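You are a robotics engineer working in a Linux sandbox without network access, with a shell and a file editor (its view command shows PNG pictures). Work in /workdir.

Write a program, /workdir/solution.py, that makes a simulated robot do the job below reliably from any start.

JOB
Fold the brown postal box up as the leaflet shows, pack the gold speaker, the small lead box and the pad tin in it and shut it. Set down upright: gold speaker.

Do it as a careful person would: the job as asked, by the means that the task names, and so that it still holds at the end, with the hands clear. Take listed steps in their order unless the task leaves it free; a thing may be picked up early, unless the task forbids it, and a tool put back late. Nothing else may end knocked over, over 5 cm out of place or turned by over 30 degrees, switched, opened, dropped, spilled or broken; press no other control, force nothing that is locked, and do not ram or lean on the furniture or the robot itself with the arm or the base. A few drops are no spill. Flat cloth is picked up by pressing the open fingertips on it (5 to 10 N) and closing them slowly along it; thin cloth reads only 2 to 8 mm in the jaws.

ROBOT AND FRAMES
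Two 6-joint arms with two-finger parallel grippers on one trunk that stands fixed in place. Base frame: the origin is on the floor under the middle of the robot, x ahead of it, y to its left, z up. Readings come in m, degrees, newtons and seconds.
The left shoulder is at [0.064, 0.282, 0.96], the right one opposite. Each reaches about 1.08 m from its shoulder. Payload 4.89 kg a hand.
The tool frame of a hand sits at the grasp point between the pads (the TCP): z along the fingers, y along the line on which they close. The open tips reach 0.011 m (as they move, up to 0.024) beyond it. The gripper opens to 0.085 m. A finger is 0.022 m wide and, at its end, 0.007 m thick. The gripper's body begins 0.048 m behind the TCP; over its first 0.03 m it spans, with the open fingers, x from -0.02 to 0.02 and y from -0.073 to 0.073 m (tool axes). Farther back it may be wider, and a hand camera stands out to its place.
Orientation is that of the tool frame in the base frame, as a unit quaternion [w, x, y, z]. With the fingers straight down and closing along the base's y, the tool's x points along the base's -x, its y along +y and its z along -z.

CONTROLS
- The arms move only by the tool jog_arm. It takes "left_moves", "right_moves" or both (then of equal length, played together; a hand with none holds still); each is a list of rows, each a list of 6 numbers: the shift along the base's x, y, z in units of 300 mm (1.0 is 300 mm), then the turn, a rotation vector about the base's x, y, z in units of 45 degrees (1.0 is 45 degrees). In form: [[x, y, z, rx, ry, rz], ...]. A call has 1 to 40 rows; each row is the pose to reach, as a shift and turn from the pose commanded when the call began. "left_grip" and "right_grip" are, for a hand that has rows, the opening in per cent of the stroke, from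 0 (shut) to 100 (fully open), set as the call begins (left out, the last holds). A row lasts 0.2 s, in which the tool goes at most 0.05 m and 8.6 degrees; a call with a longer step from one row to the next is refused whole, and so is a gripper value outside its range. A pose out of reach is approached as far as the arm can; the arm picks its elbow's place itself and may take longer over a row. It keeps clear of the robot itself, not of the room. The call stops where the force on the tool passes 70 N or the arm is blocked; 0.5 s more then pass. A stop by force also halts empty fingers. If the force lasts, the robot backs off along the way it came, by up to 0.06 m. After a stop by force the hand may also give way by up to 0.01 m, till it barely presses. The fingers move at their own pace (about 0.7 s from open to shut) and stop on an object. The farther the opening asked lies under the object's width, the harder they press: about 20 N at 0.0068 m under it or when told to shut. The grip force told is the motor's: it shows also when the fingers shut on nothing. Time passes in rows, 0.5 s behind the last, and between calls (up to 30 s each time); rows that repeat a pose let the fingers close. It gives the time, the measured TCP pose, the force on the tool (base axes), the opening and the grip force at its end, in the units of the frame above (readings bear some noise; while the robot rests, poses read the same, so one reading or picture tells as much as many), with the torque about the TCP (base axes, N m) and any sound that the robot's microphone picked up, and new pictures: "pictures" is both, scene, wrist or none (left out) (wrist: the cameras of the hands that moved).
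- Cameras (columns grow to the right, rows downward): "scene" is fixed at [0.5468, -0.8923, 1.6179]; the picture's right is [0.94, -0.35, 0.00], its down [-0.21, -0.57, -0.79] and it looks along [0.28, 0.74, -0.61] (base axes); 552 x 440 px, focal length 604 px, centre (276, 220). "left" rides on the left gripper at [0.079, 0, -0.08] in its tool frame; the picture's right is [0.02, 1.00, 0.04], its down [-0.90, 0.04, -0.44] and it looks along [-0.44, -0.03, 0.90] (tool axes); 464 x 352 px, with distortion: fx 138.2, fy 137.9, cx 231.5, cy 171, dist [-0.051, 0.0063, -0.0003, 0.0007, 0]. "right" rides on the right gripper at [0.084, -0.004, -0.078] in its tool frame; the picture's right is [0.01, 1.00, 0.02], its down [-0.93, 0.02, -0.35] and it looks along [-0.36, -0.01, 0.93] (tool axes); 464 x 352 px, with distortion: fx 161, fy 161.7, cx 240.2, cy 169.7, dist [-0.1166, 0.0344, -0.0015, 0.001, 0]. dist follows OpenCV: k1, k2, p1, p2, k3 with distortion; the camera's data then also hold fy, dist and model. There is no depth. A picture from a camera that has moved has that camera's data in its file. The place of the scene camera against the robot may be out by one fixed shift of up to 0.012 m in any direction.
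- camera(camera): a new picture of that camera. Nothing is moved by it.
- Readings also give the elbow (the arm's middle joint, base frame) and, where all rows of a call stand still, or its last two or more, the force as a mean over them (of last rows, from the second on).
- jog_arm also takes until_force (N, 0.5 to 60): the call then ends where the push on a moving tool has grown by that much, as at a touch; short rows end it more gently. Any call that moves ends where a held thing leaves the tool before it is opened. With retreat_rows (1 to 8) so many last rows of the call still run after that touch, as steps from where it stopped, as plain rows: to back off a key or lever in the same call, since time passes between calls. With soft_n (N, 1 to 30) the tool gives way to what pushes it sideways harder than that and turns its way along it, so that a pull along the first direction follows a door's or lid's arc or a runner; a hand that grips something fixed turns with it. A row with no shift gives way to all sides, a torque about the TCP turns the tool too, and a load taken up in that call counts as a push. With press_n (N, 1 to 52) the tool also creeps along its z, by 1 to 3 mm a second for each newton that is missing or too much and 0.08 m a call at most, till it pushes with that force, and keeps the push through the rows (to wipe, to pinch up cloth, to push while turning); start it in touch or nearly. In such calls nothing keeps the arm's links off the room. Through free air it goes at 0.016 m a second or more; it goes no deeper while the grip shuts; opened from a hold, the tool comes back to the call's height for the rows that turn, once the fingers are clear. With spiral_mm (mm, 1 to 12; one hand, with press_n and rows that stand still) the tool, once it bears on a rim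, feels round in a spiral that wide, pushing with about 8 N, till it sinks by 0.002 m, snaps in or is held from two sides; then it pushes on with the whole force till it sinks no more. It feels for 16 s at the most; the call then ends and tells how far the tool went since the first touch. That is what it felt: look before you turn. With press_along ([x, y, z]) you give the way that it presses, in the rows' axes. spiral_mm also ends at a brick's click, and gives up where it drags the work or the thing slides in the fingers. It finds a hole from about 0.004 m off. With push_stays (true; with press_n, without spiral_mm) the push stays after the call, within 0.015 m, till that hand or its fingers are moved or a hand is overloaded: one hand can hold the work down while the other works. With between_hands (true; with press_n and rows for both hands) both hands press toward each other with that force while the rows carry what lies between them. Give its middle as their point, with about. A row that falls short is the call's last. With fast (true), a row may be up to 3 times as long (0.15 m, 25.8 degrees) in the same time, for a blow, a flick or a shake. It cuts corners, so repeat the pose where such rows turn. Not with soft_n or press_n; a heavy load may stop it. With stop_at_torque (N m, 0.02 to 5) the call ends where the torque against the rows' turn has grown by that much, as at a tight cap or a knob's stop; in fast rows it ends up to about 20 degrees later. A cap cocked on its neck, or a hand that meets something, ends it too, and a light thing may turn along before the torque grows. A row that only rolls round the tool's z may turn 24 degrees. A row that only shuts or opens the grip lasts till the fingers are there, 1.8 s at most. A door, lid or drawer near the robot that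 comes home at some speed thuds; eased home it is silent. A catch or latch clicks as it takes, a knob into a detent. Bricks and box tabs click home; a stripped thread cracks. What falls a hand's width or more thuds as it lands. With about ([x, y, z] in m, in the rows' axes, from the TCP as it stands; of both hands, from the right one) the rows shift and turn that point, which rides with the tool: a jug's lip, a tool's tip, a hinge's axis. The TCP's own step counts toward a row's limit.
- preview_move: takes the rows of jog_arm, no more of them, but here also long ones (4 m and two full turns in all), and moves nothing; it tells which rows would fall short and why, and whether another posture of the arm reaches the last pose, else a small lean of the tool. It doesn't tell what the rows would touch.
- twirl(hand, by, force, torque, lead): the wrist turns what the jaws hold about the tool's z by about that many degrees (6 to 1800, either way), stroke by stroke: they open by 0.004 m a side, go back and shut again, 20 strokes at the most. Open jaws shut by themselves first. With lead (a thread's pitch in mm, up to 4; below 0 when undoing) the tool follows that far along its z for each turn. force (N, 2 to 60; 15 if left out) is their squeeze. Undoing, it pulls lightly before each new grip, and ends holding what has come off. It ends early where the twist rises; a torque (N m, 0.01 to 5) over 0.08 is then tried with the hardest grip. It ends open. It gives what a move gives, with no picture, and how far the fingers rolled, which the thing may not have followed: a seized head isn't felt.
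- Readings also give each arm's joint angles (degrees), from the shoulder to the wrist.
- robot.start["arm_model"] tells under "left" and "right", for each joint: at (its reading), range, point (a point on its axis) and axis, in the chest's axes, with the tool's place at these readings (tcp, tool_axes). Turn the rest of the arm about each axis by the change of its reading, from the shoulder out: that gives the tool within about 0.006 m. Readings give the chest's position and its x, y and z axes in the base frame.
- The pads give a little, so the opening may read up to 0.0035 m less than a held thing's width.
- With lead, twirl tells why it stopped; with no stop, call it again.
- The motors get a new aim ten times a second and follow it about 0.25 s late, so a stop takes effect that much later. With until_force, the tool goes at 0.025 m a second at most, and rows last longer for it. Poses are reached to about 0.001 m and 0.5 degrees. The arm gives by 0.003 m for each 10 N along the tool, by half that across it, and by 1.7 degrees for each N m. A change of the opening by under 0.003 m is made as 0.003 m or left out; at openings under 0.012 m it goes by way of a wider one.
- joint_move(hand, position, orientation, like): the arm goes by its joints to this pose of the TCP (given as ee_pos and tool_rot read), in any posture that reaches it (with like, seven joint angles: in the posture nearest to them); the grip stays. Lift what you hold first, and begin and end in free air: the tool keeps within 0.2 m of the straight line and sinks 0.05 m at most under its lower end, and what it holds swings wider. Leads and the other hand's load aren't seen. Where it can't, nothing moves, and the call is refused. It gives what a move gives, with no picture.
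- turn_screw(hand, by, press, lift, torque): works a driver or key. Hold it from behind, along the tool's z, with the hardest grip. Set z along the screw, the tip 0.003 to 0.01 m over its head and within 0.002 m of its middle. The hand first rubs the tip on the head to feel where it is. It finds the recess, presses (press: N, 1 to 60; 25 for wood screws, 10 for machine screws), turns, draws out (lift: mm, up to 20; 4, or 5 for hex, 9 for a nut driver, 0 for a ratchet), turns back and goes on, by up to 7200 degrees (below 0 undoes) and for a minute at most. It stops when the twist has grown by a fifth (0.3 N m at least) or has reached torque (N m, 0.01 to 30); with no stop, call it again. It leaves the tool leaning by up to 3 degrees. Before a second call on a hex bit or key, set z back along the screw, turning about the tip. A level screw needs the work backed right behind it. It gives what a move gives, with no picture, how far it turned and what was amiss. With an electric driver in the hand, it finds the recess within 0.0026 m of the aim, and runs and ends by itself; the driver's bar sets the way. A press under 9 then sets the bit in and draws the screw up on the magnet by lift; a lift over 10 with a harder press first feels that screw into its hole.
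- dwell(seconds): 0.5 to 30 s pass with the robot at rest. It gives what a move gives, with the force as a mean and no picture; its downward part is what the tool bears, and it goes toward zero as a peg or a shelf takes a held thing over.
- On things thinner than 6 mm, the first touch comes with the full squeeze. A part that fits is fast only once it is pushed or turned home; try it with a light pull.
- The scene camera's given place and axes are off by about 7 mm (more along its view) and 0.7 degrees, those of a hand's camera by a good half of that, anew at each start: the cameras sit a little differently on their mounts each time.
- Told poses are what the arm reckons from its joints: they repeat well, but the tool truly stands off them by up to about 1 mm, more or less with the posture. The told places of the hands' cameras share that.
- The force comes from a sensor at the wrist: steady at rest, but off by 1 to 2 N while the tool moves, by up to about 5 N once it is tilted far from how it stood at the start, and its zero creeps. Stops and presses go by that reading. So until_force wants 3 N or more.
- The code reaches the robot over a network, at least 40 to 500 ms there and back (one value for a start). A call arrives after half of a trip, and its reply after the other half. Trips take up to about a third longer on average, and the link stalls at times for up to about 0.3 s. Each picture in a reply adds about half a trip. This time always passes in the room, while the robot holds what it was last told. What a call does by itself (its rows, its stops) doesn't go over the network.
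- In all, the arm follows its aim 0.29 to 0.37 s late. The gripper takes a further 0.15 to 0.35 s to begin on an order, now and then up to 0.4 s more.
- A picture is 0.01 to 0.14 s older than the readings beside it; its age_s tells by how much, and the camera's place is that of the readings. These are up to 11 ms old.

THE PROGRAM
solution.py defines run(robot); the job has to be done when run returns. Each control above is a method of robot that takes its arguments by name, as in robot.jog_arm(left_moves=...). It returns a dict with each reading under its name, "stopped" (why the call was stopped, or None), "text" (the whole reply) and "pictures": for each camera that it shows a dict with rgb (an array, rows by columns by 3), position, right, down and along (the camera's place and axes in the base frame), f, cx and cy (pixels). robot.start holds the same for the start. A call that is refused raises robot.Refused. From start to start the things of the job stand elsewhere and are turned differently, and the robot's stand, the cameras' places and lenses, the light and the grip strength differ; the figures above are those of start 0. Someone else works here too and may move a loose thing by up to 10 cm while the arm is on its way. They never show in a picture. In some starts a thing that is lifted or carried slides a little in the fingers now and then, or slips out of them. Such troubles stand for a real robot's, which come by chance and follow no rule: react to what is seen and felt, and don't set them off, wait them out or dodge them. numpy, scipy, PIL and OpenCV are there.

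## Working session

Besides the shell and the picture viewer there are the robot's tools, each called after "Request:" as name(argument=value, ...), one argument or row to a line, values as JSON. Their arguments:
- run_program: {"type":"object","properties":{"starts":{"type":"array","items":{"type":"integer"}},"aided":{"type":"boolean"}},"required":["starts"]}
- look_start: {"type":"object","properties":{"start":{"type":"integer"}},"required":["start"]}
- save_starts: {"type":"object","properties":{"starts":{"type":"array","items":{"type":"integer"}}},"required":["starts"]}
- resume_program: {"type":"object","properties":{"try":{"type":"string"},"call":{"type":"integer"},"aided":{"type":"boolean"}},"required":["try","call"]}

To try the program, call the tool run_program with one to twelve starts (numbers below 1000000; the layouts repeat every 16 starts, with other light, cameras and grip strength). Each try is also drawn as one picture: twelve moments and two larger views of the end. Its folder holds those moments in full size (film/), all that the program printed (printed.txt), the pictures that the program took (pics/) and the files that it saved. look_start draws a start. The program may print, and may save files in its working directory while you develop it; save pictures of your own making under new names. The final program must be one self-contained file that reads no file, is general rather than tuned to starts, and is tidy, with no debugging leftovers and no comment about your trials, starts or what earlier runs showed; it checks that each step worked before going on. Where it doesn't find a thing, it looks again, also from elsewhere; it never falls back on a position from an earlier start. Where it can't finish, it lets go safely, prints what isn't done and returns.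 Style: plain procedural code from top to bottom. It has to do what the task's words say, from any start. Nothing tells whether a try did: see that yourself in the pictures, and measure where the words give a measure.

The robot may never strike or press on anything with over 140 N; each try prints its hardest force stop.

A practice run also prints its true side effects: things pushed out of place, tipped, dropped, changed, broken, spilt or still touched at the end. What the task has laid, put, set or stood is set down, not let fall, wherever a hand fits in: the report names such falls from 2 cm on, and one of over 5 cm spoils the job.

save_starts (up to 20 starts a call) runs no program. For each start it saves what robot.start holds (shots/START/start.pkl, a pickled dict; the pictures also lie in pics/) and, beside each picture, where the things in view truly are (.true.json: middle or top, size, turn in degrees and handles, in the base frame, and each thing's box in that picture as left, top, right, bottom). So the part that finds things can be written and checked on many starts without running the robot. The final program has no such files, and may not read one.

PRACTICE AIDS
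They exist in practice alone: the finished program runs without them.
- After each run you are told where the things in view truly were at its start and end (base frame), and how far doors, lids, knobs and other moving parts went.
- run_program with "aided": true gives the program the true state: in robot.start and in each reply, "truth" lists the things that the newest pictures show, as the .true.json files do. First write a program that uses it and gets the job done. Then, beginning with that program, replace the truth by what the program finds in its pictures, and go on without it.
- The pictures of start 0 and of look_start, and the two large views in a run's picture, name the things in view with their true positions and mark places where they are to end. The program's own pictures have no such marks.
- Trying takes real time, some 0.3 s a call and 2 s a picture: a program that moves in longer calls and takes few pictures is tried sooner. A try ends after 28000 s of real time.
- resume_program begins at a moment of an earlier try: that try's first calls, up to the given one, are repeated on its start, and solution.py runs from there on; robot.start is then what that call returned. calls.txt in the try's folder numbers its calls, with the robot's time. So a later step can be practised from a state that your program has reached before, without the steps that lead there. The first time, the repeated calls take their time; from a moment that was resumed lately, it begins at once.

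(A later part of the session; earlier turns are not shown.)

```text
truly, at the start (base frame, m): brown postal box middle [0.506, 0.142, 0.738], turned -58.0 degrees; gold speaker middle [0.364, -0.133, 0.766], turned -70.0 degrees; brown postal box inside top [0.507, 0.143, 0.74], turned -58.0 degrees; small lead box middle [0.436, -0.16, 0.756], turned 12.0 degrees; pad tin middle [0.523, -0.15, 0.752], turned 6.0 degrees; brown postal box back wall middle [0.586, 0.192, 0.738], turned to -0.0 degrees (shut 90.0, open 0.0); brown postal box lid middle [0.661, 0.239, 0.738], turned to -0.0 degrees (shut 90.0, open 0.0); brown postal box left back ear middle [0.514, 0.301, 0.738], turned to 0.0 degrees (shut 90.0, open 0.0); brown postal box left lid wing middle [0.601, 0.341, 0.738], turned to 0.0 degrees (shut 90.0, open 0.0); brown postal box left side middle [0.436, 0.253, 0.738], turned to -0.0 degrees (shut 90.0, open 0.0); brown postal box lid flap middle [0.733, 0.284, 0.738], turned to -0.0 degrees (shut 90.0, open 0.0); brown postal box right back ear middle [0.652, 0.079, 0.738], turned to 0.0 degrees (shut 90.0, open 0.0); brown postal box right lid wing middle [0.726, 0.14, 0.738], turned to 0.0 degrees (shut 90.0, open 0.0); brown postal box right side middle [0.575, 0.031, 0.738], turned to -0.0 degrees (shut 90.0, open 0.0); brown postal box front wall middle [0.426, 0.092, 0.738], turned to -0.0 degrees (shut 90.0, open 0.0); brown postal box left front ear middle [0.358, 0.204, 0.738], turned to -0.0 degrees (shut 90.0, open 0.0)
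truly, at the end (base frame, m): brown postal box wall top middle [0.556, 0.103, 0.797], turned to 90.2 degrees (shut 90.0, open 0.0); brown postal box lid middle [0.558, 0.172, 0.794], turned to 94.5 degrees (shut 90.0, open 0.0); brown postal box front wall middle [0.556, 0.1, 0.768], turned to 89.5 degrees (shut 90.0, open 0.0); brown postal box inner wall middle [0.556, 0.107, 0.768], turned to 89.1 degrees (shut 90.0, open 0.0); brown postal box lid flap middle [0.556, 0.112, 0.767], turned to 85.4 degrees (shut 90.0, open 0.0); brown postal box right side middle [0.659, 0.161, 0.768], turned to 89.7 degrees (shut 90.0, open 0.0); brown postal box back wall middle [0.561, 0.231, 0.768], turned to 88.0 degrees (shut 90.0, open 0.0); brown postal box left lid wing middle [0.464, 0.174, 0.773], turned to 96.8 degrees (shut 90.0, open 0.0); brown postal box left side middle [0.457, 0.169, 0.768], turned to 89.7 degrees (shut 90.0, open 0.0); order tray middle [0.43, -0.149, 0.743], turned 77.0 degrees; postal box leaflet middle [0.922, 0.173, 0.87], turned -101.0 degrees; spray bottle middle [0.839, -0.209, 0.872], turned -8.0 degrees
truly, parts that move: brown postal box back wall turns from 90 (shut) to 0 (open) degrees: -0 at the start, -1 to 90.5 on the way, 88 at the end; brown postal box lid turns from 90 (shut) to 0 (open) degrees: -0 at the start, -0 to 94.5 on the way, 94.5 at the end; brown postal box left back ear turns from 90 (shut) to 0 (open) degrees: 0 at the start, -72.8 to 152.1 on the way, 89.5 at the end; brown postal box left lid wing turns from 90 (shut) to 0 (open) degrees: 0 at the start, 0 to 172 on the way, 96.8 at the end; brown postal box left side turns from 90 (shut) to 0 (open) degrees: -0 at the start, -0 to 159.5 on the way, 89.7 at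 the end; brown postal box lid flap turns from 90 (shut) to 0 (open) degrees: -0 at the start, -18.8 to 110.9 on the way, 85.4 at the end; brown postal box right back ear turns from 90 (shut) to 0 (open) degrees: 0 at the start, -68.1 to 152.6 on the way, 89.5 at the end; brown postal box right lid wing turns from 90 (shut) to 0 (open) degrees: 0 at the start, 0 to 172 on the way, 96.7 at the end

start 148: the program ran to its end; ended at 762 s after 322 calls; force stops 0; side effects: none; picture: runs/066_start148/film.png
truly, at the start (base frame, m): brown postal box middle [0.503, 0.137, 0.748], turned -81.0 degrees; gold speaker middle [0.526, -0.134, 0.777], turned -94.0 degrees; brown postal box inside top [0.505, 0.137, 0.75], turned -81.0 degrees; small lead box middle [0.477, -0.213, 0.766], turned -127.0 degrees; pad tin middle [0.455, -0.267, 0.762], turned -150.0 degrees; spray bottle middle [0.687, -0.329, 0.881], turned -142.0 degrees; brown postal box back wall middle [0.603, 0.153, 0.748], turned to -0.0 degrees (shut 90.0, open 0.0); order tray middle [0.492, -0.196, 0.753], turned -20.0 degrees; brown postal box right side middle [0.524, 0.008, 0.748], turned to -0.0 degrees (shut 90.0, open 0.0); brown postal box right back ear middle [0.618, 0.024, 0.748], turned to 0.0 degrees (shut 90.0, open 0.0); brown postal box front wall middle [0.404, 0.121, 0.748], turned to -0.0 degrees (shut 90.0, open 0.0); brown postal box left side middle [0.483, 0.265, 0.748], turned to -0.0 degrees (shut 90.0, open 0.0); brown postal box left back ear middle [0.576, 0.28, 0.748], turned to 0.0 degrees (shut 90.0, open 0.0); brown postal box lid middle [0.697, 0.168, 0.748], turned to -0.0 degrees (shut 90.0, open 0.0); brown postal box wall top middle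 [0.369, 0.115, 0.748], turned to -0.0 degrees (shut 90.0, open 0.0); brown postal box right front ear middle [0.43, -0.007, 0.748], turned to -0.0 degrees (shut 90.0, open 0.0)
truly, at the end (base frame, m): brown postal box wall top middle [0.58, 0.152, 0.812], turned to 88.8 degrees (shut 90.0, open 0.0); brown postal box lid middle [0.583, 0.225, 0.809], turned to 94.5 degrees (shut 90.0, open 0.0); brown postal box front wall middle [0.58, 0.149, 0.78], turned to 89.6 degrees (shut 90.0, open 0.0); brown postal box inner wall middle [0.581, 0.156, 0.78], turned to 90.6 degrees (shut 90.0, open 0.0); brown postal box lid flap middle [0.581, 0.16, 0.779], turned to 85.4 degrees (shut 90.0, open 0.0); brown postal box right side middle [0.681, 0.214, 0.78], turned to 89.7 degrees (shut 90.0, open 0.0); brown postal box back wall middle [0.586, 0.287, 0.78], turned to 88.2 degrees (shut 90.0, open 0.0); brown postal box left side middle [0.485, 0.222, 0.78], turned to 89.7 degrees (shut 90.0, open 0.0); postal box leaflet middle [0.936, 0.12, 0.879], turned -82.0 degrees; order tray middle [0.492, -0.197, 0.753], turned -20.0 degrees
truly, parts that move: brown postal box back wall turns from 90 (shut) to 0 (open) degrees: -0 at the start, -0.7 to 90.4 on the way, 88.2 at the end; brown postal box right side turns from 90 (shut) to 0 (open) degrees: -0 at the start, -0 to 159.2 on the way, 89.7 at the end; brown postal box right back ear turns from 90 (shut) to 0 (open) degrees: 0 at the start, -71.3 to 155.5 on the way, 89.5 at the end; brown postal box front wall turns from 90 (shut) to 0 (open) degrees: -0 at the start, -0.3 to 90.4 on the way, 89.6 at the end; brown postal box left side turns from 90 (shut) to 0 (open) degrees: -0 at the start, -0 to 159.9 on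 the way, 89.7 at the end; brown postal box left back ear turns from 90 (shut) to 0 (open) degrees: 0 at the start, -73.5 to 156.1 on the way, 89.5 at the end; brown postal box lid turns from 90 (shut) to 0 (open) degrees: -0 at the start, -0.5 to 94.5 on the way, 94.5 at the end; brown postal box wall top turns from 90 (shut) to 0 (open) degrees: -0 at the start, -0.1 to 93.3 on the way, 88.8 at the end

start 149: the program ran to its end; ended at 685 s after 318 calls; force stops 0; side effects: none; picture: runs/066_start149/film.png
truly, at the start (base frame, m): brown postal box middle [0.449, 0.295, 0.733], turned -7.0 degrees; gold speaker middle [0.37, -0.054, 0.76], turned 20.0 degrees; brown postal box inside top [0.449, 0.296, 0.734], turned -7.0 degrees; small lead box middle [0.472, -0.065, 0.75], turned 177.0 degrees; pad tin middle [0.534, -0.055, 0.748], turned -69.0 degrees; postal box leaflet middle [0.835, 0.329, 0.864], turned -89.0 degrees; brown postal box right back ear middle [0.59, 0.37, 0.733], turned to 0.0 degrees (shut 90.0, open 0.0); brown postal box right lid wing middle [0.589, 0.473, 0.733], turned to 0.0 degrees (shut 90.0, open 0.0); order tray middle [0.463, -0.051, 0.737], turned 84.0 degrees; brown postal box right side middle [0.579, 0.279, 0.733], turned to -0.0 degrees (shut 90.0, open 0.0); brown postal box back wall middle [0.461, 0.392, 0.733], turned to -0.0 degrees (shut 90.0, open 0.0); brown postal box lid middle [0.472, 0.484, 0.733], turned to -0.0 degrees (shut 90.0, open 0.0); brown postal box inner wall middle [0.429, 0.128, 0.733], turned to 0.0 degrees (shut 90.0, open 0.0); brown postal box right front ear middle [0.568, 0.187, 0.733], turned to -0.0 degrees (shut 90.0, open 0.0); brown postal box lid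 flap middle [0.482, 0.571, 0.733], turned to -0.0 degrees (shut 90.0, open 0.0); brown postal box wall top middle [0.433, 0.162, 0.733], turned to 0.0 degrees (shut 90.0, open 0.0)
truly, at the end (base frame, m): brown postal box wall top middle [0.516, 0.238, 0.797], turned to 89.3 degrees (shut 90.0, open 0.0); brown postal box lid middle [0.519, 0.308, 0.796], turned to 93.1 degrees (shut 90.0, open 0.0); brown postal box front wall middle [0.516, 0.235, 0.765], turned to 89.6 degrees (shut 90.0, open 0.0); brown postal box lid flap middle [0.516, 0.247, 0.767], turned to 86.8 degrees (shut 90.0, open 0.0); brown postal box inner wall middle [0.516, 0.242, 0.766], turned to 90.1 degrees (shut 90.0, open 0.0); brown postal box right side middle [0.618, 0.297, 0.765], turned to 89.5 degrees (shut 90.0, open 0.0); brown postal box left lid wing middle [0.426, 0.308, 0.772], turned to 95.9 degrees (shut 90.0, open 0.0); brown postal box back wall middle [0.521, 0.368, 0.765], turned to 88.1 degrees (shut 90.0, open 0.0); brown postal box left side middle [0.419, 0.304, 0.765], turned to 89.6 degrees (shut 90.0, open 0.0); postal box leaflet middle [0.835, 0.329, 0.864], turned -89.0 degrees; order tray middle [0.463, -0.051, 0.737], turned 84.0 degrees
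truly, parts that move: brown postal box right back ear turns from 90 (shut) to 0 (open) degrees: 0 at the start, -72.1 to 154.5 on the way, 89.5 at the end; brown postal box right lid wing turns from 90 (shut) to 0 (open) degrees: 0 at the start, 0 to 172 on the way, 95.9 at the end; brown postal box right side turns from 90 (shut) to 0 (open) degrees: -0 at the start, -0 to 159.4 on the way, 89.5 at the end; brown postal box back wall turns from 90 (shut) to 0 (open) degrees: -0 at the start, -0.9 to 90.4 on the way, 88.1 at the end; brown postal box lid turns from 90 (shut) to 0 (open) degrees: -0 at the start, -0.3 to 93.2 on the way, 93.1 at the end; brown postal box inner wall turns from 90 (shut) to 0 (open) degrees: 0 at the start, 0 to 118.8 on the way, 90.1 at the end; brown postal box right front ear turns from 90 (shut) to 0 (open) degrees: -0 at the start, -72.3 to 154.5 on the way, 89.6 at the end; brown postal box lid flap turns from 90 (shut) to 0 (open) degrees: -0 at the start, -17.7 to 113.4 on the way, 86.8 at the end

start 150: the program ran to its end; ended at 718 s after 316 calls; force stops 0; side effects: none; picture: runs/066_start150/film.png
truly, at the start (base frame, m): brown postal box middle [0.479, 0.227, 0.742], turned -106.0 degrees; gold speaker middle [0.584, -0.137, 0.768], turned 31.0 degrees; brown postal box inside top [0.481, 0.227, 0.743], turned -106.0 degrees; small lead box middle [0.534, -0.093, 0.759], turned 112.0 degrees; pad tin middle [0.448, -0.07, 0.756], turned -2.0 degrees; spray bottle middle [0.801, -0.327, 0.875], turned -148.0 degrees; order tray middle [0.524, -0.11, 0.746], turned -128.0 degrees; brown postal box left back ear middle [0.608, 0.329, 0.742], turned to 0.0 degrees (shut 90.0, open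 0.0); brown postal box left side middle [0.517, 0.356, 0.742], turned to 0.0 degrees (shut 90.0, open 0.0); brown postal box left lid wing middle [0.7, 0.288, 0.742], turned to 0.0 degrees (shut 90.0, open 0.0); brown postal box left front ear middle [0.425, 0.383, 0.742], turned to -0.0 degrees (shut 90.0, open 0.0); brown postal box right lid wing middle [0.631, 0.056, 0.742], turned to 0.0 degrees (shut 90.0, open 0.0); brown postal box back wall middle [0.573, 0.2, 0.742], turned to -0.0 degrees (shut 90.0, open 0.0); postal box leaflet middle [0.903, 0.306, 0.873], turned -82.0 degrees; brown postal box lid middle [0.663, 0.173, 0.742], turned to -0.0 degrees (shut 90.0, open 0.0); brown postal box right back ear middle [0.532, 0.072, 0.742], turned to 0.0 degrees (shut 90.0, open 0.0)
truly, at the end (base frame, m): brown postal box wall top middle [0.553, 0.188, 0.802], turned to 91.1 degrees (shut 90.0, open 0.0); brown postal box lid middle [0.556, 0.26, 0.798], turned to 94.7 degrees (shut 90.0, open 0.0); brown postal box front wall middle [0.553, 0.185, 0.772], turned to 89.5 degrees (shut 90.0, open 0.0); brown postal box inner wall middle [0.553, 0.192, 0.772], turned to 88.2 degrees (shut 90.0, open 0.0); brown postal box lid flap middle [0.553, 0.196, 0.77], turned to 85.1 degrees (shut 90.0, open 0.0); brown postal box right side middle [0.659, 0.249, 0.772], turned to 89.7 degrees (shut 90.0, open 0.0); brown postal box back wall middle [0.558, 0.323, 0.772], turned to 88.1 degrees (shut 90.0, open 0.0); brown postal box left lid wing middle [0.459, 0.263, 0.777], turned to 95.9 degrees (shut 90.0, open 0.0); brown postal box left side middle [0.451, 0.258, 0.772], turned to 89.7 degrees (shut 90.0, open 0.0); order tray middle [0.523, -0.111, 0.746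], turned -129.0 degrees; postal box leaflet middle [0.903, 0.306, 0.873], turned -82.0 degrees
truly, parts that move: brown postal box left back ear turns from 90 (shut) to 0 (open) degrees: 0 at the start, -72.2 to 152.5 on the way, 89.5 at the end; brown postal box left side turns from 90 (shut) to 0 (open) degrees: 0 at the start, 0 to 159.4 on the way, 89.7 at the end; brown postal box left lid wing turns from 90 (shut) to 0 (open) degrees: 0 at the start, 0 to 172 on the way, 95.9 at the end; brown postal box left front ear turns from 90 (shut) to 0 (open) degrees: -0 at the start, -72.3 to 153.1 on the way, 89.6 at the end; brown postal box right lid wing turns from 90 (shut) to 0 (open) degrees: 0 at the start, 0 to 172 on the way, 95.8 at the end; brown postal box back wall turns from 90 (shut) to 0 (open) degrees: -0 at the start, -0.9 to 90.5 on the way, 88.1 at the end; brown postal box lid turns from 90 (shut) to 0 (open) degrees: -0 at the start, -0 to 94.7 on the way, 94.7 at the end; brown postal box right back ear turns from 90 (shut) to 0 (open) degrees: 0 at the start, -71.2 to 152.4 on the way, 89.5 at the end

start 151: the program ran to its end; ended at 675 s after 322 calls; force stops 0; side effects: none; picture: runs/066_start151/film.png
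truly, at the start (base frame, m): brown postal box middle [0.567, 0.204, 0.734], turned -160.0 degrees; gold speaker middle [0.42, -0.053, 0.762], turned 83.0 degrees; brown postal box inside top [0.568, 0.202, 0.736], turned -160.0 degrees; small lead box middle [0.419, -0.131, 0.752], turned -157.0 degrees; pad tin middle [0.476, -0.195, 0.75], turned -88.0 degrees; brown postal box lid flap middle [0.667, -0.07, 0.734], turned to -0.0 degrees (shut 90.0, open 0.0); order tray middle [0.442, -0.134, 0.739], turned 24.0 degrees; brown postal box right lid wing middle [0.532, -0.024, 0.734], turned to 0.0 degrees (shut 90.0, open 0.0); brown postal box left front ear middle [0.651, 0.336, 0.734], turned to -0.0 degrees (shut 90.0, open 0.0); brown postal box lid middle [0.636, 0.017, 0.734], turned to -0.0 degrees (shut 90.0, open 0.0); brown postal box left side middle [0.684, 0.246, 0.734], turned to -0.0 degrees (shut 90.0, open 0.0); brown postal box wall top middle [0.52, 0.332, 0.734], turned to 0.0 degrees (shut 90.0, open 0.0); brown postal box inner wall middle [0.509, 0.364, 0.734], turned to 0.0 degrees (shut 90.0, open 0.0); brown postal box front wall middle [0.532, 0.299, 0.734], turned to -0.0 degrees (shut 90.0, open 0.0); brown postal box left lid wing middle [0.741, 0.052, 0.734], turned to 0.0 degrees (shut 90.0, open 0.0); brown postal box right back ear middle [0.484, 0.07, 0.734], turned to 0.0 degrees (shut 90.0, open 0.0)
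truly, at the end (base frame, m): brown postal box wall top middle [0.6, 0.111, 0.797], turned to 91.3 degrees (shut 90.0, open 0.0); brown postal box lid middle [0.601, 0.186, 0.795], turned to 94.1 degrees (shut 90.0, open 0.0); brown postal box front wall middle [0.6, 0.108, 0.766], turned to 89.6 degrees (shut 90.0, open 0.0); brown postal box inner wall middle [0.6, 0.115, 0.766], turned to 88.0 degrees (shut 90.0, open 0.0); brown postal box lid flap middle [0.6, 0.12, 0.765], turned to 85.7 degrees (shut 90.0, open 0.0); brown postal box right side middle [0.694, 0.176, 0.766], turned to 89.7 degrees (shut 90.0, open 0.0); brown postal box back wall middle [0.603, 0.25, 0.766], turned to 88.1 degrees (shut 90.0, open 0.0); brown postal box left lid wing middle [0.515, 0.186, 0.772], turned to 95.4 degrees (shut 90.0, open 0.0); brown postal box left side middle [0.508, 0.181, 0.766], turned to 89.7 degrees (shut 90.0, open 0.0); postal box leaflet middle [0.935, 0.067, 0.866], turned -104.0 degrees; order tray middle [0.442, -0.134, 0.739], turned 24.0 degrees
truly, parts that move: brown postal box lid flap turns from 90 (shut) to 0 (open) degrees: -0 at the start, -19.5 to 109.5 on the way, 85.7 at the end; brown postal box right lid wing turns from 90 (shut) to 0 (open) degrees: 0 at the start, 0 to 172 on the way, 95.2 at the end; brown postal box left front ear turns from 90 (shut) to 0 (open) degrees: -0 at the start, -72 to 154.7 on the way, 89.6 at the end; brown postal box lid turns from 90 (shut) to 0 (open) degrees: -0 at the start, -0.1 to 94.1 on the way, 94.1 at the end; brown postal box left side turns from 90 (shut) to 0 (open) degrees: -0 at the start, -0 to 159.2 on the way, 89.7 at the end; brown postal box wall top turns from 90 (shut) to 0 (open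) degrees: 0 at the start, -0.2 to 94.3 on the way, 91.3 at the end; brown postal box inner wall turns from 90 (shut) to 0 (open) degrees: 0 at the start, 0 to 121 on the way, 88 at the end; brown postal box front wall turns from 90 (shut) to 0 (open) degrees: -0 at the start, -0.1 to 90.5 on the way, 89.6 at the end

start 152: the program ran to its end; ended at 831 s after 384 calls; force stops 0; side effects: none; picture: runs/066_start152/film.png
truly, at the start (base frame, m): brown postal box middle [0.692, 0.125, 0.75], turned -83.0 degrees; gold speaker middle [0.824, -0.157, 0.778], turned -170.0 degrees; brown postal box inside top [0.694, 0.125, 0.752], turned -83.0 degrees; small lead box middle [0.974, -0.098, 0.768], turned 101.0 degrees; pad tin middle [0.876, -0.127, 0.765], turned 27.0 degrees; brown postal box left front ear middle [0.582, 0.245, 0.75], turned to -0.0 degrees (shut 90.0, open 0.0); brown postal box left side middle [0.677, 0.257, 0.75], turned to -0.0 degrees (shut 90.0, open 0.0); brown postal box wall top middle [0.562, 0.11, 0.75], turned to -0.0 degrees (shut 90.0, open 0.0); brown postal box inner wall middle [0.53, 0.106, 0.75], turned to -0.0 degrees (shut 90.0, open 0.0); brown postal box front wall middle [0.595, 0.114, 0.75], turned to -0.0 degrees (shut 90.0, open 0.0); brown postal box left back ear middle [0.769, 0.267, 0.75], turned to 0.0 degrees (shut 90.0, open 0.0); brown postal box right front ear middle [0.613, -0.017, 0.75], turned to -0.0 degrees (shut 90.0, open 0.0); brown postal box back wall middle [0.789, 0.137, 0.75], turned to -0.0 degrees (shut 90.0, open 0.0); brown postal box right side middle [0.708, -0.006, 0.75], turned to -0.0 degrees (shut 90.0, open 0.0); brown postal box left lid wing middle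 [0.869, 0.266, 0.75], turned to 0.0 degrees (shut 90.0, open 0.0); brown postal box lid middle [0.88, 0.147, 0.75], turned to -0.0 degrees (shut 90.0, open 0.0)
truly, at the end (base frame, m): brown postal box middle [0.648, 0.15, 0.75], turned -1.0 degrees; gold speaker middle [0.706, 0.147, 0.777], turned 179.0 degrees; brown postal box inside top [0.649, 0.152, 0.752], turned -1.0 degrees; small lead box middle [0.588, 0.153, 0.767], turned -95.0 degrees; pad tin middle [0.734, 0.052, 0.77], turned 24.0 degrees; brown postal box lid flap middle [0.654, 0.369, 0.88], turned to 52.3 degrees (shut 90.0, open 0.0); brown postal box right lid wing middle [0.748, 0.306, 0.835], turned to 96.5 degrees (shut 90.0, open 0.0); brown postal box lid middle [0.653, 0.32, 0.816], turned to 10.1 degrees (shut 90.0, open 0.0); brown postal box wall top middle [0.647, 0.086, 0.81], turned to 87.3 degrees (shut 90.0, open 0.0); brown postal box left lid wing middle [0.557, 0.311, 0.835], turned to 96.7 degrees (shut 90.0, open 0.0); brown postal box front wall middle [0.647, 0.082, 0.78], turned to 89.5 degrees (shut 90.0, open 0.0); brown postal box inner wall middle [0.647, 0.089, 0.781], turned to 92.0 degrees (shut 90.0, open 0.0); brown postal box left front ear middle [0.575, 0.087, 0.781], turned to 89.6 degrees (shut 90.0, open 0.0); brown postal box right side middle [0.751, 0.147, 0.78], turned to 89.1 degrees (shut 90.0, open 0.0); brown postal box back wall middle [0.651, 0.244, 0.764], turned to 27.6 degrees (shut 90.0, open 0.0); brown postal box right back ear middle [0.723, 0.215, 0.781], turned to 83.2 degrees (shut 90.0, open 0.0)
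truly, parts that move: brown postal box left front ear turns from 90 (shut) to 0 (open) degrees: -0 at the start, -70 to 152.6 on the way, 89.6 at the end; brown postal box left side turns from 90 (shut) to 0 (open) degrees: -0 at the start, -0 to 158.6 on the way, 89.1 at the end; brown postal box wall top turns from 90 (shut) to 0 (open) degrees: -0 at the start, -0.6 to 93 on the way, 87.3 at the end; brown postal box inner wall turns from 90 (shut) to 0 (open) degrees: -0 at the start, -0 to 120.6 on the way, 92 at the end; brown postal box front wall turns from 90 (shut) to 0 (open) degrees: -0 at the start, -0.8 to 90.4 on the way, 89.5 at the end; brown postal box left back ear turns from 90 (shut) to 0 (open) degrees: 0 at the start, -69.6 to 152.2 on the way, 83.1 at the end; brown postal box right front ear turns from 90 (shut) to 0 (open) degrees: -0 at the start, -68.3 to 153.2 on the way, 89.6 at the end; brown postal box back wall turns from 90 (shut) to 0 (open) degrees: -0 at the start, -0.7 to 82.5 on the way, 27.6 at the end
A move was cut short: stopped in row 8 (right hand): the held thing left the tool; the commanded pose is now the measured one
Not done: pack the pad tin, shut the lid

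start 153: the program ran to its end; ended at 149 s after 84 calls; force stops 0; side effects: none; picture: runs/066_start153/film.png
truly, at the start (base frame, m): brown postal box middle [0.786, 0.164, 0.739], turned -10.0 degrees; gold speaker middle [0.879, -0.179, 0.767], turned -98.0 degrees; brown postal box inside top [0.786, 0.166, 0.741], turned -10.0 degrees; small lead box middle [0.933, -0.116, 0.757], turned -118.0 degrees; pad tin middle [0.983, -0.054, 0.753], turned 111.0 degrees; brown postal box left back ear middle [0.676, 0.276, 0.739], turned to 0.0 degrees (shut 90.0, open 0.0); spray bottle middle [0.828, -0.432, 0.873], turned -143.0 degrees; brown postal box left side middle [0.66, 0.186, 0.739], turned to -0.0 degrees (shut 90.0, open 0.0); brown postal box back wall middle [0.802, 0.258, 0.739], turned to -0.0 degrees (shut 90.0, open 0.0); brown postal box left lid wing middle [0.704, 0.369, 0.739], turned to 0.0 degrees (shut 90.0, open 0.0); brown postal box left front ear middle [0.645, 0.095, 0.739], turned to -0.0 degrees (shut 90.0, open 0.0); brown postal box lid middle [0.817, 0.347, 0.739], turned to -0.0 degrees (shut 90.0, open 0.0); brown postal box front wall middle [0.77, 0.071, 0.739], turned to -0.0 degrees (shut 90.0, open 0.0); brown postal box wall top middle [0.765, 0.038, 0.739], turned to 0.0 degrees (shut 90.0, open 0.0); brown postal box inner wall middle [0.759, 0.007, 0.739], turned to 0.0 degrees (shut 90.0, open 0.0); brown postal box lid flap middle [0.831, 0.431, 0.739], turned to -0.0 degrees (shut 90.0, open 0.0)
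truly, at the end (base frame, m): brown postal box middle [0.786, 0.164, 0.739], turned -10.0 degrees; gold speaker middle [0.879, -0.179, 0.767], turned -98.0 degrees; brown postal box inside top [0.786, 0.166, 0.741], turned -10.0 degrees; small lead box middle [0.933, -0.116, 0.757], turned -118.0 degrees; pad tin middle [0.983, -0.054, 0.753], turned 111.0 degrees; brown postal box left front ear middle [0.645, 0.095, 0.739], turned to -0.0 degrees (shut 90.0, open 0.0); brown postal box left side middle [0.66, 0.186, 0.739], turned to -0.0 degrees (shut 90.0, open 0.0); brown postal box left lid wing middle [0.704, 0.369, 0.739], turned to 0.0 degrees (shut 90.0, open 0.0); brown postal box left back ear middle [0.676, 0.276, 0.739], turned to 0.0 degrees (shut 90.0, open 0.0); brown postal box wall top middle [0.765, 0.038, 0.739], turned to 0.0 degrees (shut 90.0, open 0.0); brown postal box inner wall middle [0.759, 0.007, 0.739], turned to 0.0 degrees (shut 90.0, open 0.0); brown postal box front wall middle [0.77, 0.071, 0.739], turned to -0.0 degrees (shut 90.0, open 0.0); brown postal box lid middle [0.817, 0.347, 0.739], turned to -0.0 degrees (shut 90.0, open 0.0); brown postal box back wall middle [0.802, 0.258, 0.739], turned to -0.0 degrees (shut 90.0, open 0.0); brown postal box lid flap middle [0.831, 0.431, 0.739], turned to -0.0 degrees (shut 90.0, open 0.0)
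truly, parts that move: brown postal box left back ear turns from 90 (shut) to 0 (open) degrees: 0 at the start, 0 to 0 on the way, 0 at the end; brown postal box left side turns from 90 (shut) to 0 (open) degrees: -0 at the start, -0 to -0 on the way, -0 at the end; brown postal box back wall turns from 90 (shut) to 0 (open) degrees: -0 at the start, -0 to -0 on the way, -0 at the end; brown postal box left lid wing turns from 90 (shut) to 0 (open) degrees: 0 at the start, 0 to 0 on the way, 0 at the end; brown postal box left front ear turns from 90 (shut) to 0 (open) degrees: -0 at the start, -0 to -0 on the way, -0 at the end; brown postal box lid turns from 90 (shut) to 0 (open) degrees: -0 at the start, -0 to -0 on the way, -0 at the end; brown postal box front wall turns from 90 (shut) to 0 (open) degrees: -0 at the start, -0 to -0 on the way, -0 at the end; brown postal box wall top turns from 90 (shut) to 0 (open) degrees: 0 at the start, 0 to 0 on the way, 0 at the end
Not done: find the flat box, lay it ready, raise the sides, turn the ears in, roll and lock the front wall, raise the back wall, fold the lid's wings and flap, stand the box on its floor, pack the gold speaker, pack the small lead box, pack the pad tin, shut the lid

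start 155: the program ran to its end; ended at 732 s after 321 calls; force stops 0; side effects: none; picture: runs/066_start155/film.png
truly, at the start (base frame, m): brown postal box middle [0.488, 0.158, 0.738], turned -129.0 degrees; gold speaker middle [0.538, -0.166, 0.764], turned -14.0 degrees; brown postal box inside top [0.489, 0.157, 0.739], turned -129.0 degrees; small lead box middle [0.479, -0.152, 0.755], turned 77.0 degrees; pad tin middle [0.415, -0.103, 0.752], turned 130.0 degrees; spray bottle middle [0.61, -0.425, 0.871], turned -81.0 degrees; brown postal box left front ear middle [0.496, 0.322, 0.738], turned to -0.0 degrees (shut 90.0, open 0.0); brown postal box left side middle [0.571, 0.262, 0.738], turned to 0.0 degrees (shut 90.0, open 0.0); brown postal box front wall middle [0.412, 0.218, 0.738], turned to -0.0 degrees (shut 90.0, open 0.0); brown postal box wall top middle [0.387, 0.239, 0.738], turned to 0.0 degrees (shut 90.0, open 0.0); brown postal box right lid wing middle [0.562, -0.055, 0.738], turned to 0.0 degrees (shut 90.0, open 0.0); brown postal box inner wall middle [0.362, 0.259, 0.738], turned to 0.0 degrees (shut 90.0, open 0.0); order tray middle [0.476, -0.136, 0.742], turned -123.0 degrees; brown postal box lid flap middle [0.703, -0.013, 0.738], turned to -0.0 degrees (shut 90.0, open 0.0); brown postal box left back ear middle [0.644, 0.204, 0.738], turned to 0.0 degrees (shut 90.0, open 0.0); brown postal box back wall middle [0.563, 0.098, 0.738], turned to -0.0 degrees (shut 90.0, open 0.0)
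truly, at the end (base frame, m): brown postal box wall top middle [0.562, 0.106, 0.796], turned to 90.6 degrees (shut 90.0, open 0.0); brown postal box lid middle [0.565, 0.177, 0.793], turned to 94.8 degrees (shut 90.0, open 0.0); brown postal box front wall middle [0.562, 0.102, 0.767], turned to 89.5 degrees (shut 90.0, open 0.0); brown postal box inner wall middle [0.562, 0.11, 0.767], turned to 88.7 degrees (shut 90.0, open 0.0); brown postal box lid flap middle [0.563, 0.114, 0.765], turned to 85.0 degrees (shut 90.0, open 0.0); brown postal box right side middle [0.669, 0.166, 0.767], turned to 89.7 degrees (shut 90.0, open 0.0); brown postal box back wall middle [0.567, 0.238, 0.767], turned to 88.0 degrees (shut 90.0, open 0.0); brown postal box left lid wing middle [0.467, 0.178, 0.772], turned to 96.0 degrees (shut 90.0, open 0.0); brown postal box left side middle [0.46, 0.173, 0.767], turned to 89.7 degrees (shut 90.0, open 0.0); order tray middle [0.476, -0.137, 0.742], turned -123.0 degrees; postal box leaflet middle [0.917, 0.176, 0.869], turned -93.0 degrees
truly, parts that move: brown postal box left front ear turns from 90 (shut) to 0 (open) degrees: -0 at the start, -71.5 to 151.3 on the way, 89.6 at the end; brown postal box left side turns from 90 (shut) to 0 (open) degrees: 0 at the start, 0 to 159.1 on the way, 89.7 at the end; brown postal box front wall turns from 90 (shut) to 0 (open) degrees: -0 at the start, -0.5 to 90.5 on the way, 89.5 at the end; brown postal box wall top turns from 90 (shut) to 0 (open) degrees: 0 at the start, -0.2 to 94.6 on the way, 90.6 at the end; brown postal box right lid wing turns from 90 (shut) to 0 (open) degrees: 0 at the start, 0 to 172 on the way, 95.8 at the end; brown postal box inner wall turns from 90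 (shut) to 0 (open) degrees: 0 at the start, 0 to 121 on the way, 88.7 at the end; brown postal box lid flap turns from 90 (shut) to 0 (open) degrees: -0 at the start, -19.5 to 108.1 on the way, 85 at the end; brown postal box left back ear turns from 90 (shut) to 0 (open) degrees: 0 at the start, -71.5 to 152.2 on the way, 89.5 at the end

start 157: the program ran to its end; ended at 758 s after 338 calls; force stops 0; side effects: none; picture: runs/066_start157/film.png
truly, at the start (base frame, m): brown postal box middle [0.471, 0.124, 0.735], turned 1.0 degrees; gold speaker middle [0.519, -0.324, 0.762], turned 175.0 degrees; brown postal box inside top [0.471, 0.126, 0.737], turned 1.0 degrees; small lead box middle [0.567, -0.264, 0.752], turned 167.0 degrees; pad tin middle [0.578, -0.16, 0.749], turned 141.0 degrees; order tray middle [0.559, -0.258, 0.739], turned 168.0 degrees; brown postal box right side middle [0.607, 0.126, 0.735], turned to -0.0 degrees (shut 90.0, open 0.0); brown postal box right back ear middle [0.605, 0.222, 0.735], turned to 0.0 degrees (shut 90.0, open 0.0); brown postal box back wall middle [0.47, 0.225, 0.735], turned to -0.0 degrees (shut 90.0, open 0.0); brown postal box right front ear middle [0.608, 0.028, 0.735], turned to -0.0 degrees (shut 90.0, open 0.0); brown postal box front wall middle [0.473, 0.024, 0.735], turned to -0.0 degrees (shut 90.0, open 0.0); brown postal box wall top middle [0.473, -0.01, 0.735], turned to 0.0 degrees (shut 90.0, open 0.0); brown postal box right lid wing middle [0.591, 0.325, 0.735], turned to 0.0 degrees (shut 90.0, open 0.0); brown postal box lid middle [0.468, 0.32, 0.735], turned to -0.0 degrees (shut 90.0, open 0.0); brown postal box inner wall middle [0.474, -0.043, 0.735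], turned to 0.0 degrees (shut 90.0, open 0.0); brown postal box left side middle [0.336, 0.122, 0.735], turned to -0.0 degrees (shut 90.0, open 0.0)
truly, at the end (base frame, m): brown postal box wall top middle [0.55, 0.098, 0.796], turned to 90.0 degrees (shut 90.0, open 0.0); brown postal box lid middle [0.55, 0.171, 0.794], turned to 93.9 degrees (shut 90.0, open 0.0); brown postal box front wall middle [0.55, 0.094, 0.766], turned to 89.5 degrees (shut 90.0, open 0.0); brown postal box inner wall middle [0.55, 0.101, 0.766], turned to 89.4 degrees (shut 90.0, open 0.0); brown postal box lid flap middle [0.55, 0.106, 0.766], turned to 85.9 degrees (shut 90.0, open 0.0); brown postal box right side middle [0.655, 0.164, 0.766], turned to 89.7 degrees (shut 90.0, open 0.0); brown postal box left lid wing middle [0.452, 0.169, 0.772], turned to 96.5 degrees (shut 90.0, open 0.0); brown postal box back wall middle [0.551, 0.235, 0.766], turned to 88.1 degrees (shut 90.0, open 0.0); brown postal box left side middle [0.445, 0.165, 0.766], turned to 89.7 degrees (shut 90.0, open 0.0); postal box leaflet middle [0.903, 0.044, 0.866], turned -82.0 degrees; order tray middle [0.559, -0.258, 0.739], turned 168.0 degrees
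truly, parts that move: brown postal box right side turns from 90 (shut) to 0 (open) degrees: -0 at the start, -0 to 158.3 on the way, 89.7 at the end; brown postal box right back ear turns from 90 (shut) to 0 (open) degrees: 0 at the start, -68.7 to 153.8 on the way, 89.5 at the end; brown postal box back wall turns from 90 (shut) to 0 (open) degrees: -0 at the start, -1 to 90.4 on the way, 88.1 at the end; brown postal box right front ear turns from 90 (shut) to 0 (open) degrees: -0 at the start, -69 to 153.2 on the way, 89.6 at the end; brown postal box front wall turns from 90 (shut) to 0 (open) degrees: -0 at the start, -0.4 to 90.4 on the way, 89.5 at the end; brown postal box wall top turns from 90 (shut) to 0 (open) degrees: 0 at the start, -0.2 to 97.3 on the way, 90 at the end; brown postal box right lid wing turns from 90 (shut) to 0 (open) degrees: 0 at the start, 0 to 172 on the way, 96.4 at the end; brown postal box lid turns from 90 (shut) to 0 (open) degrees: -0 at the start, -0.1 to 94 on the way, 93.9 at the end
```

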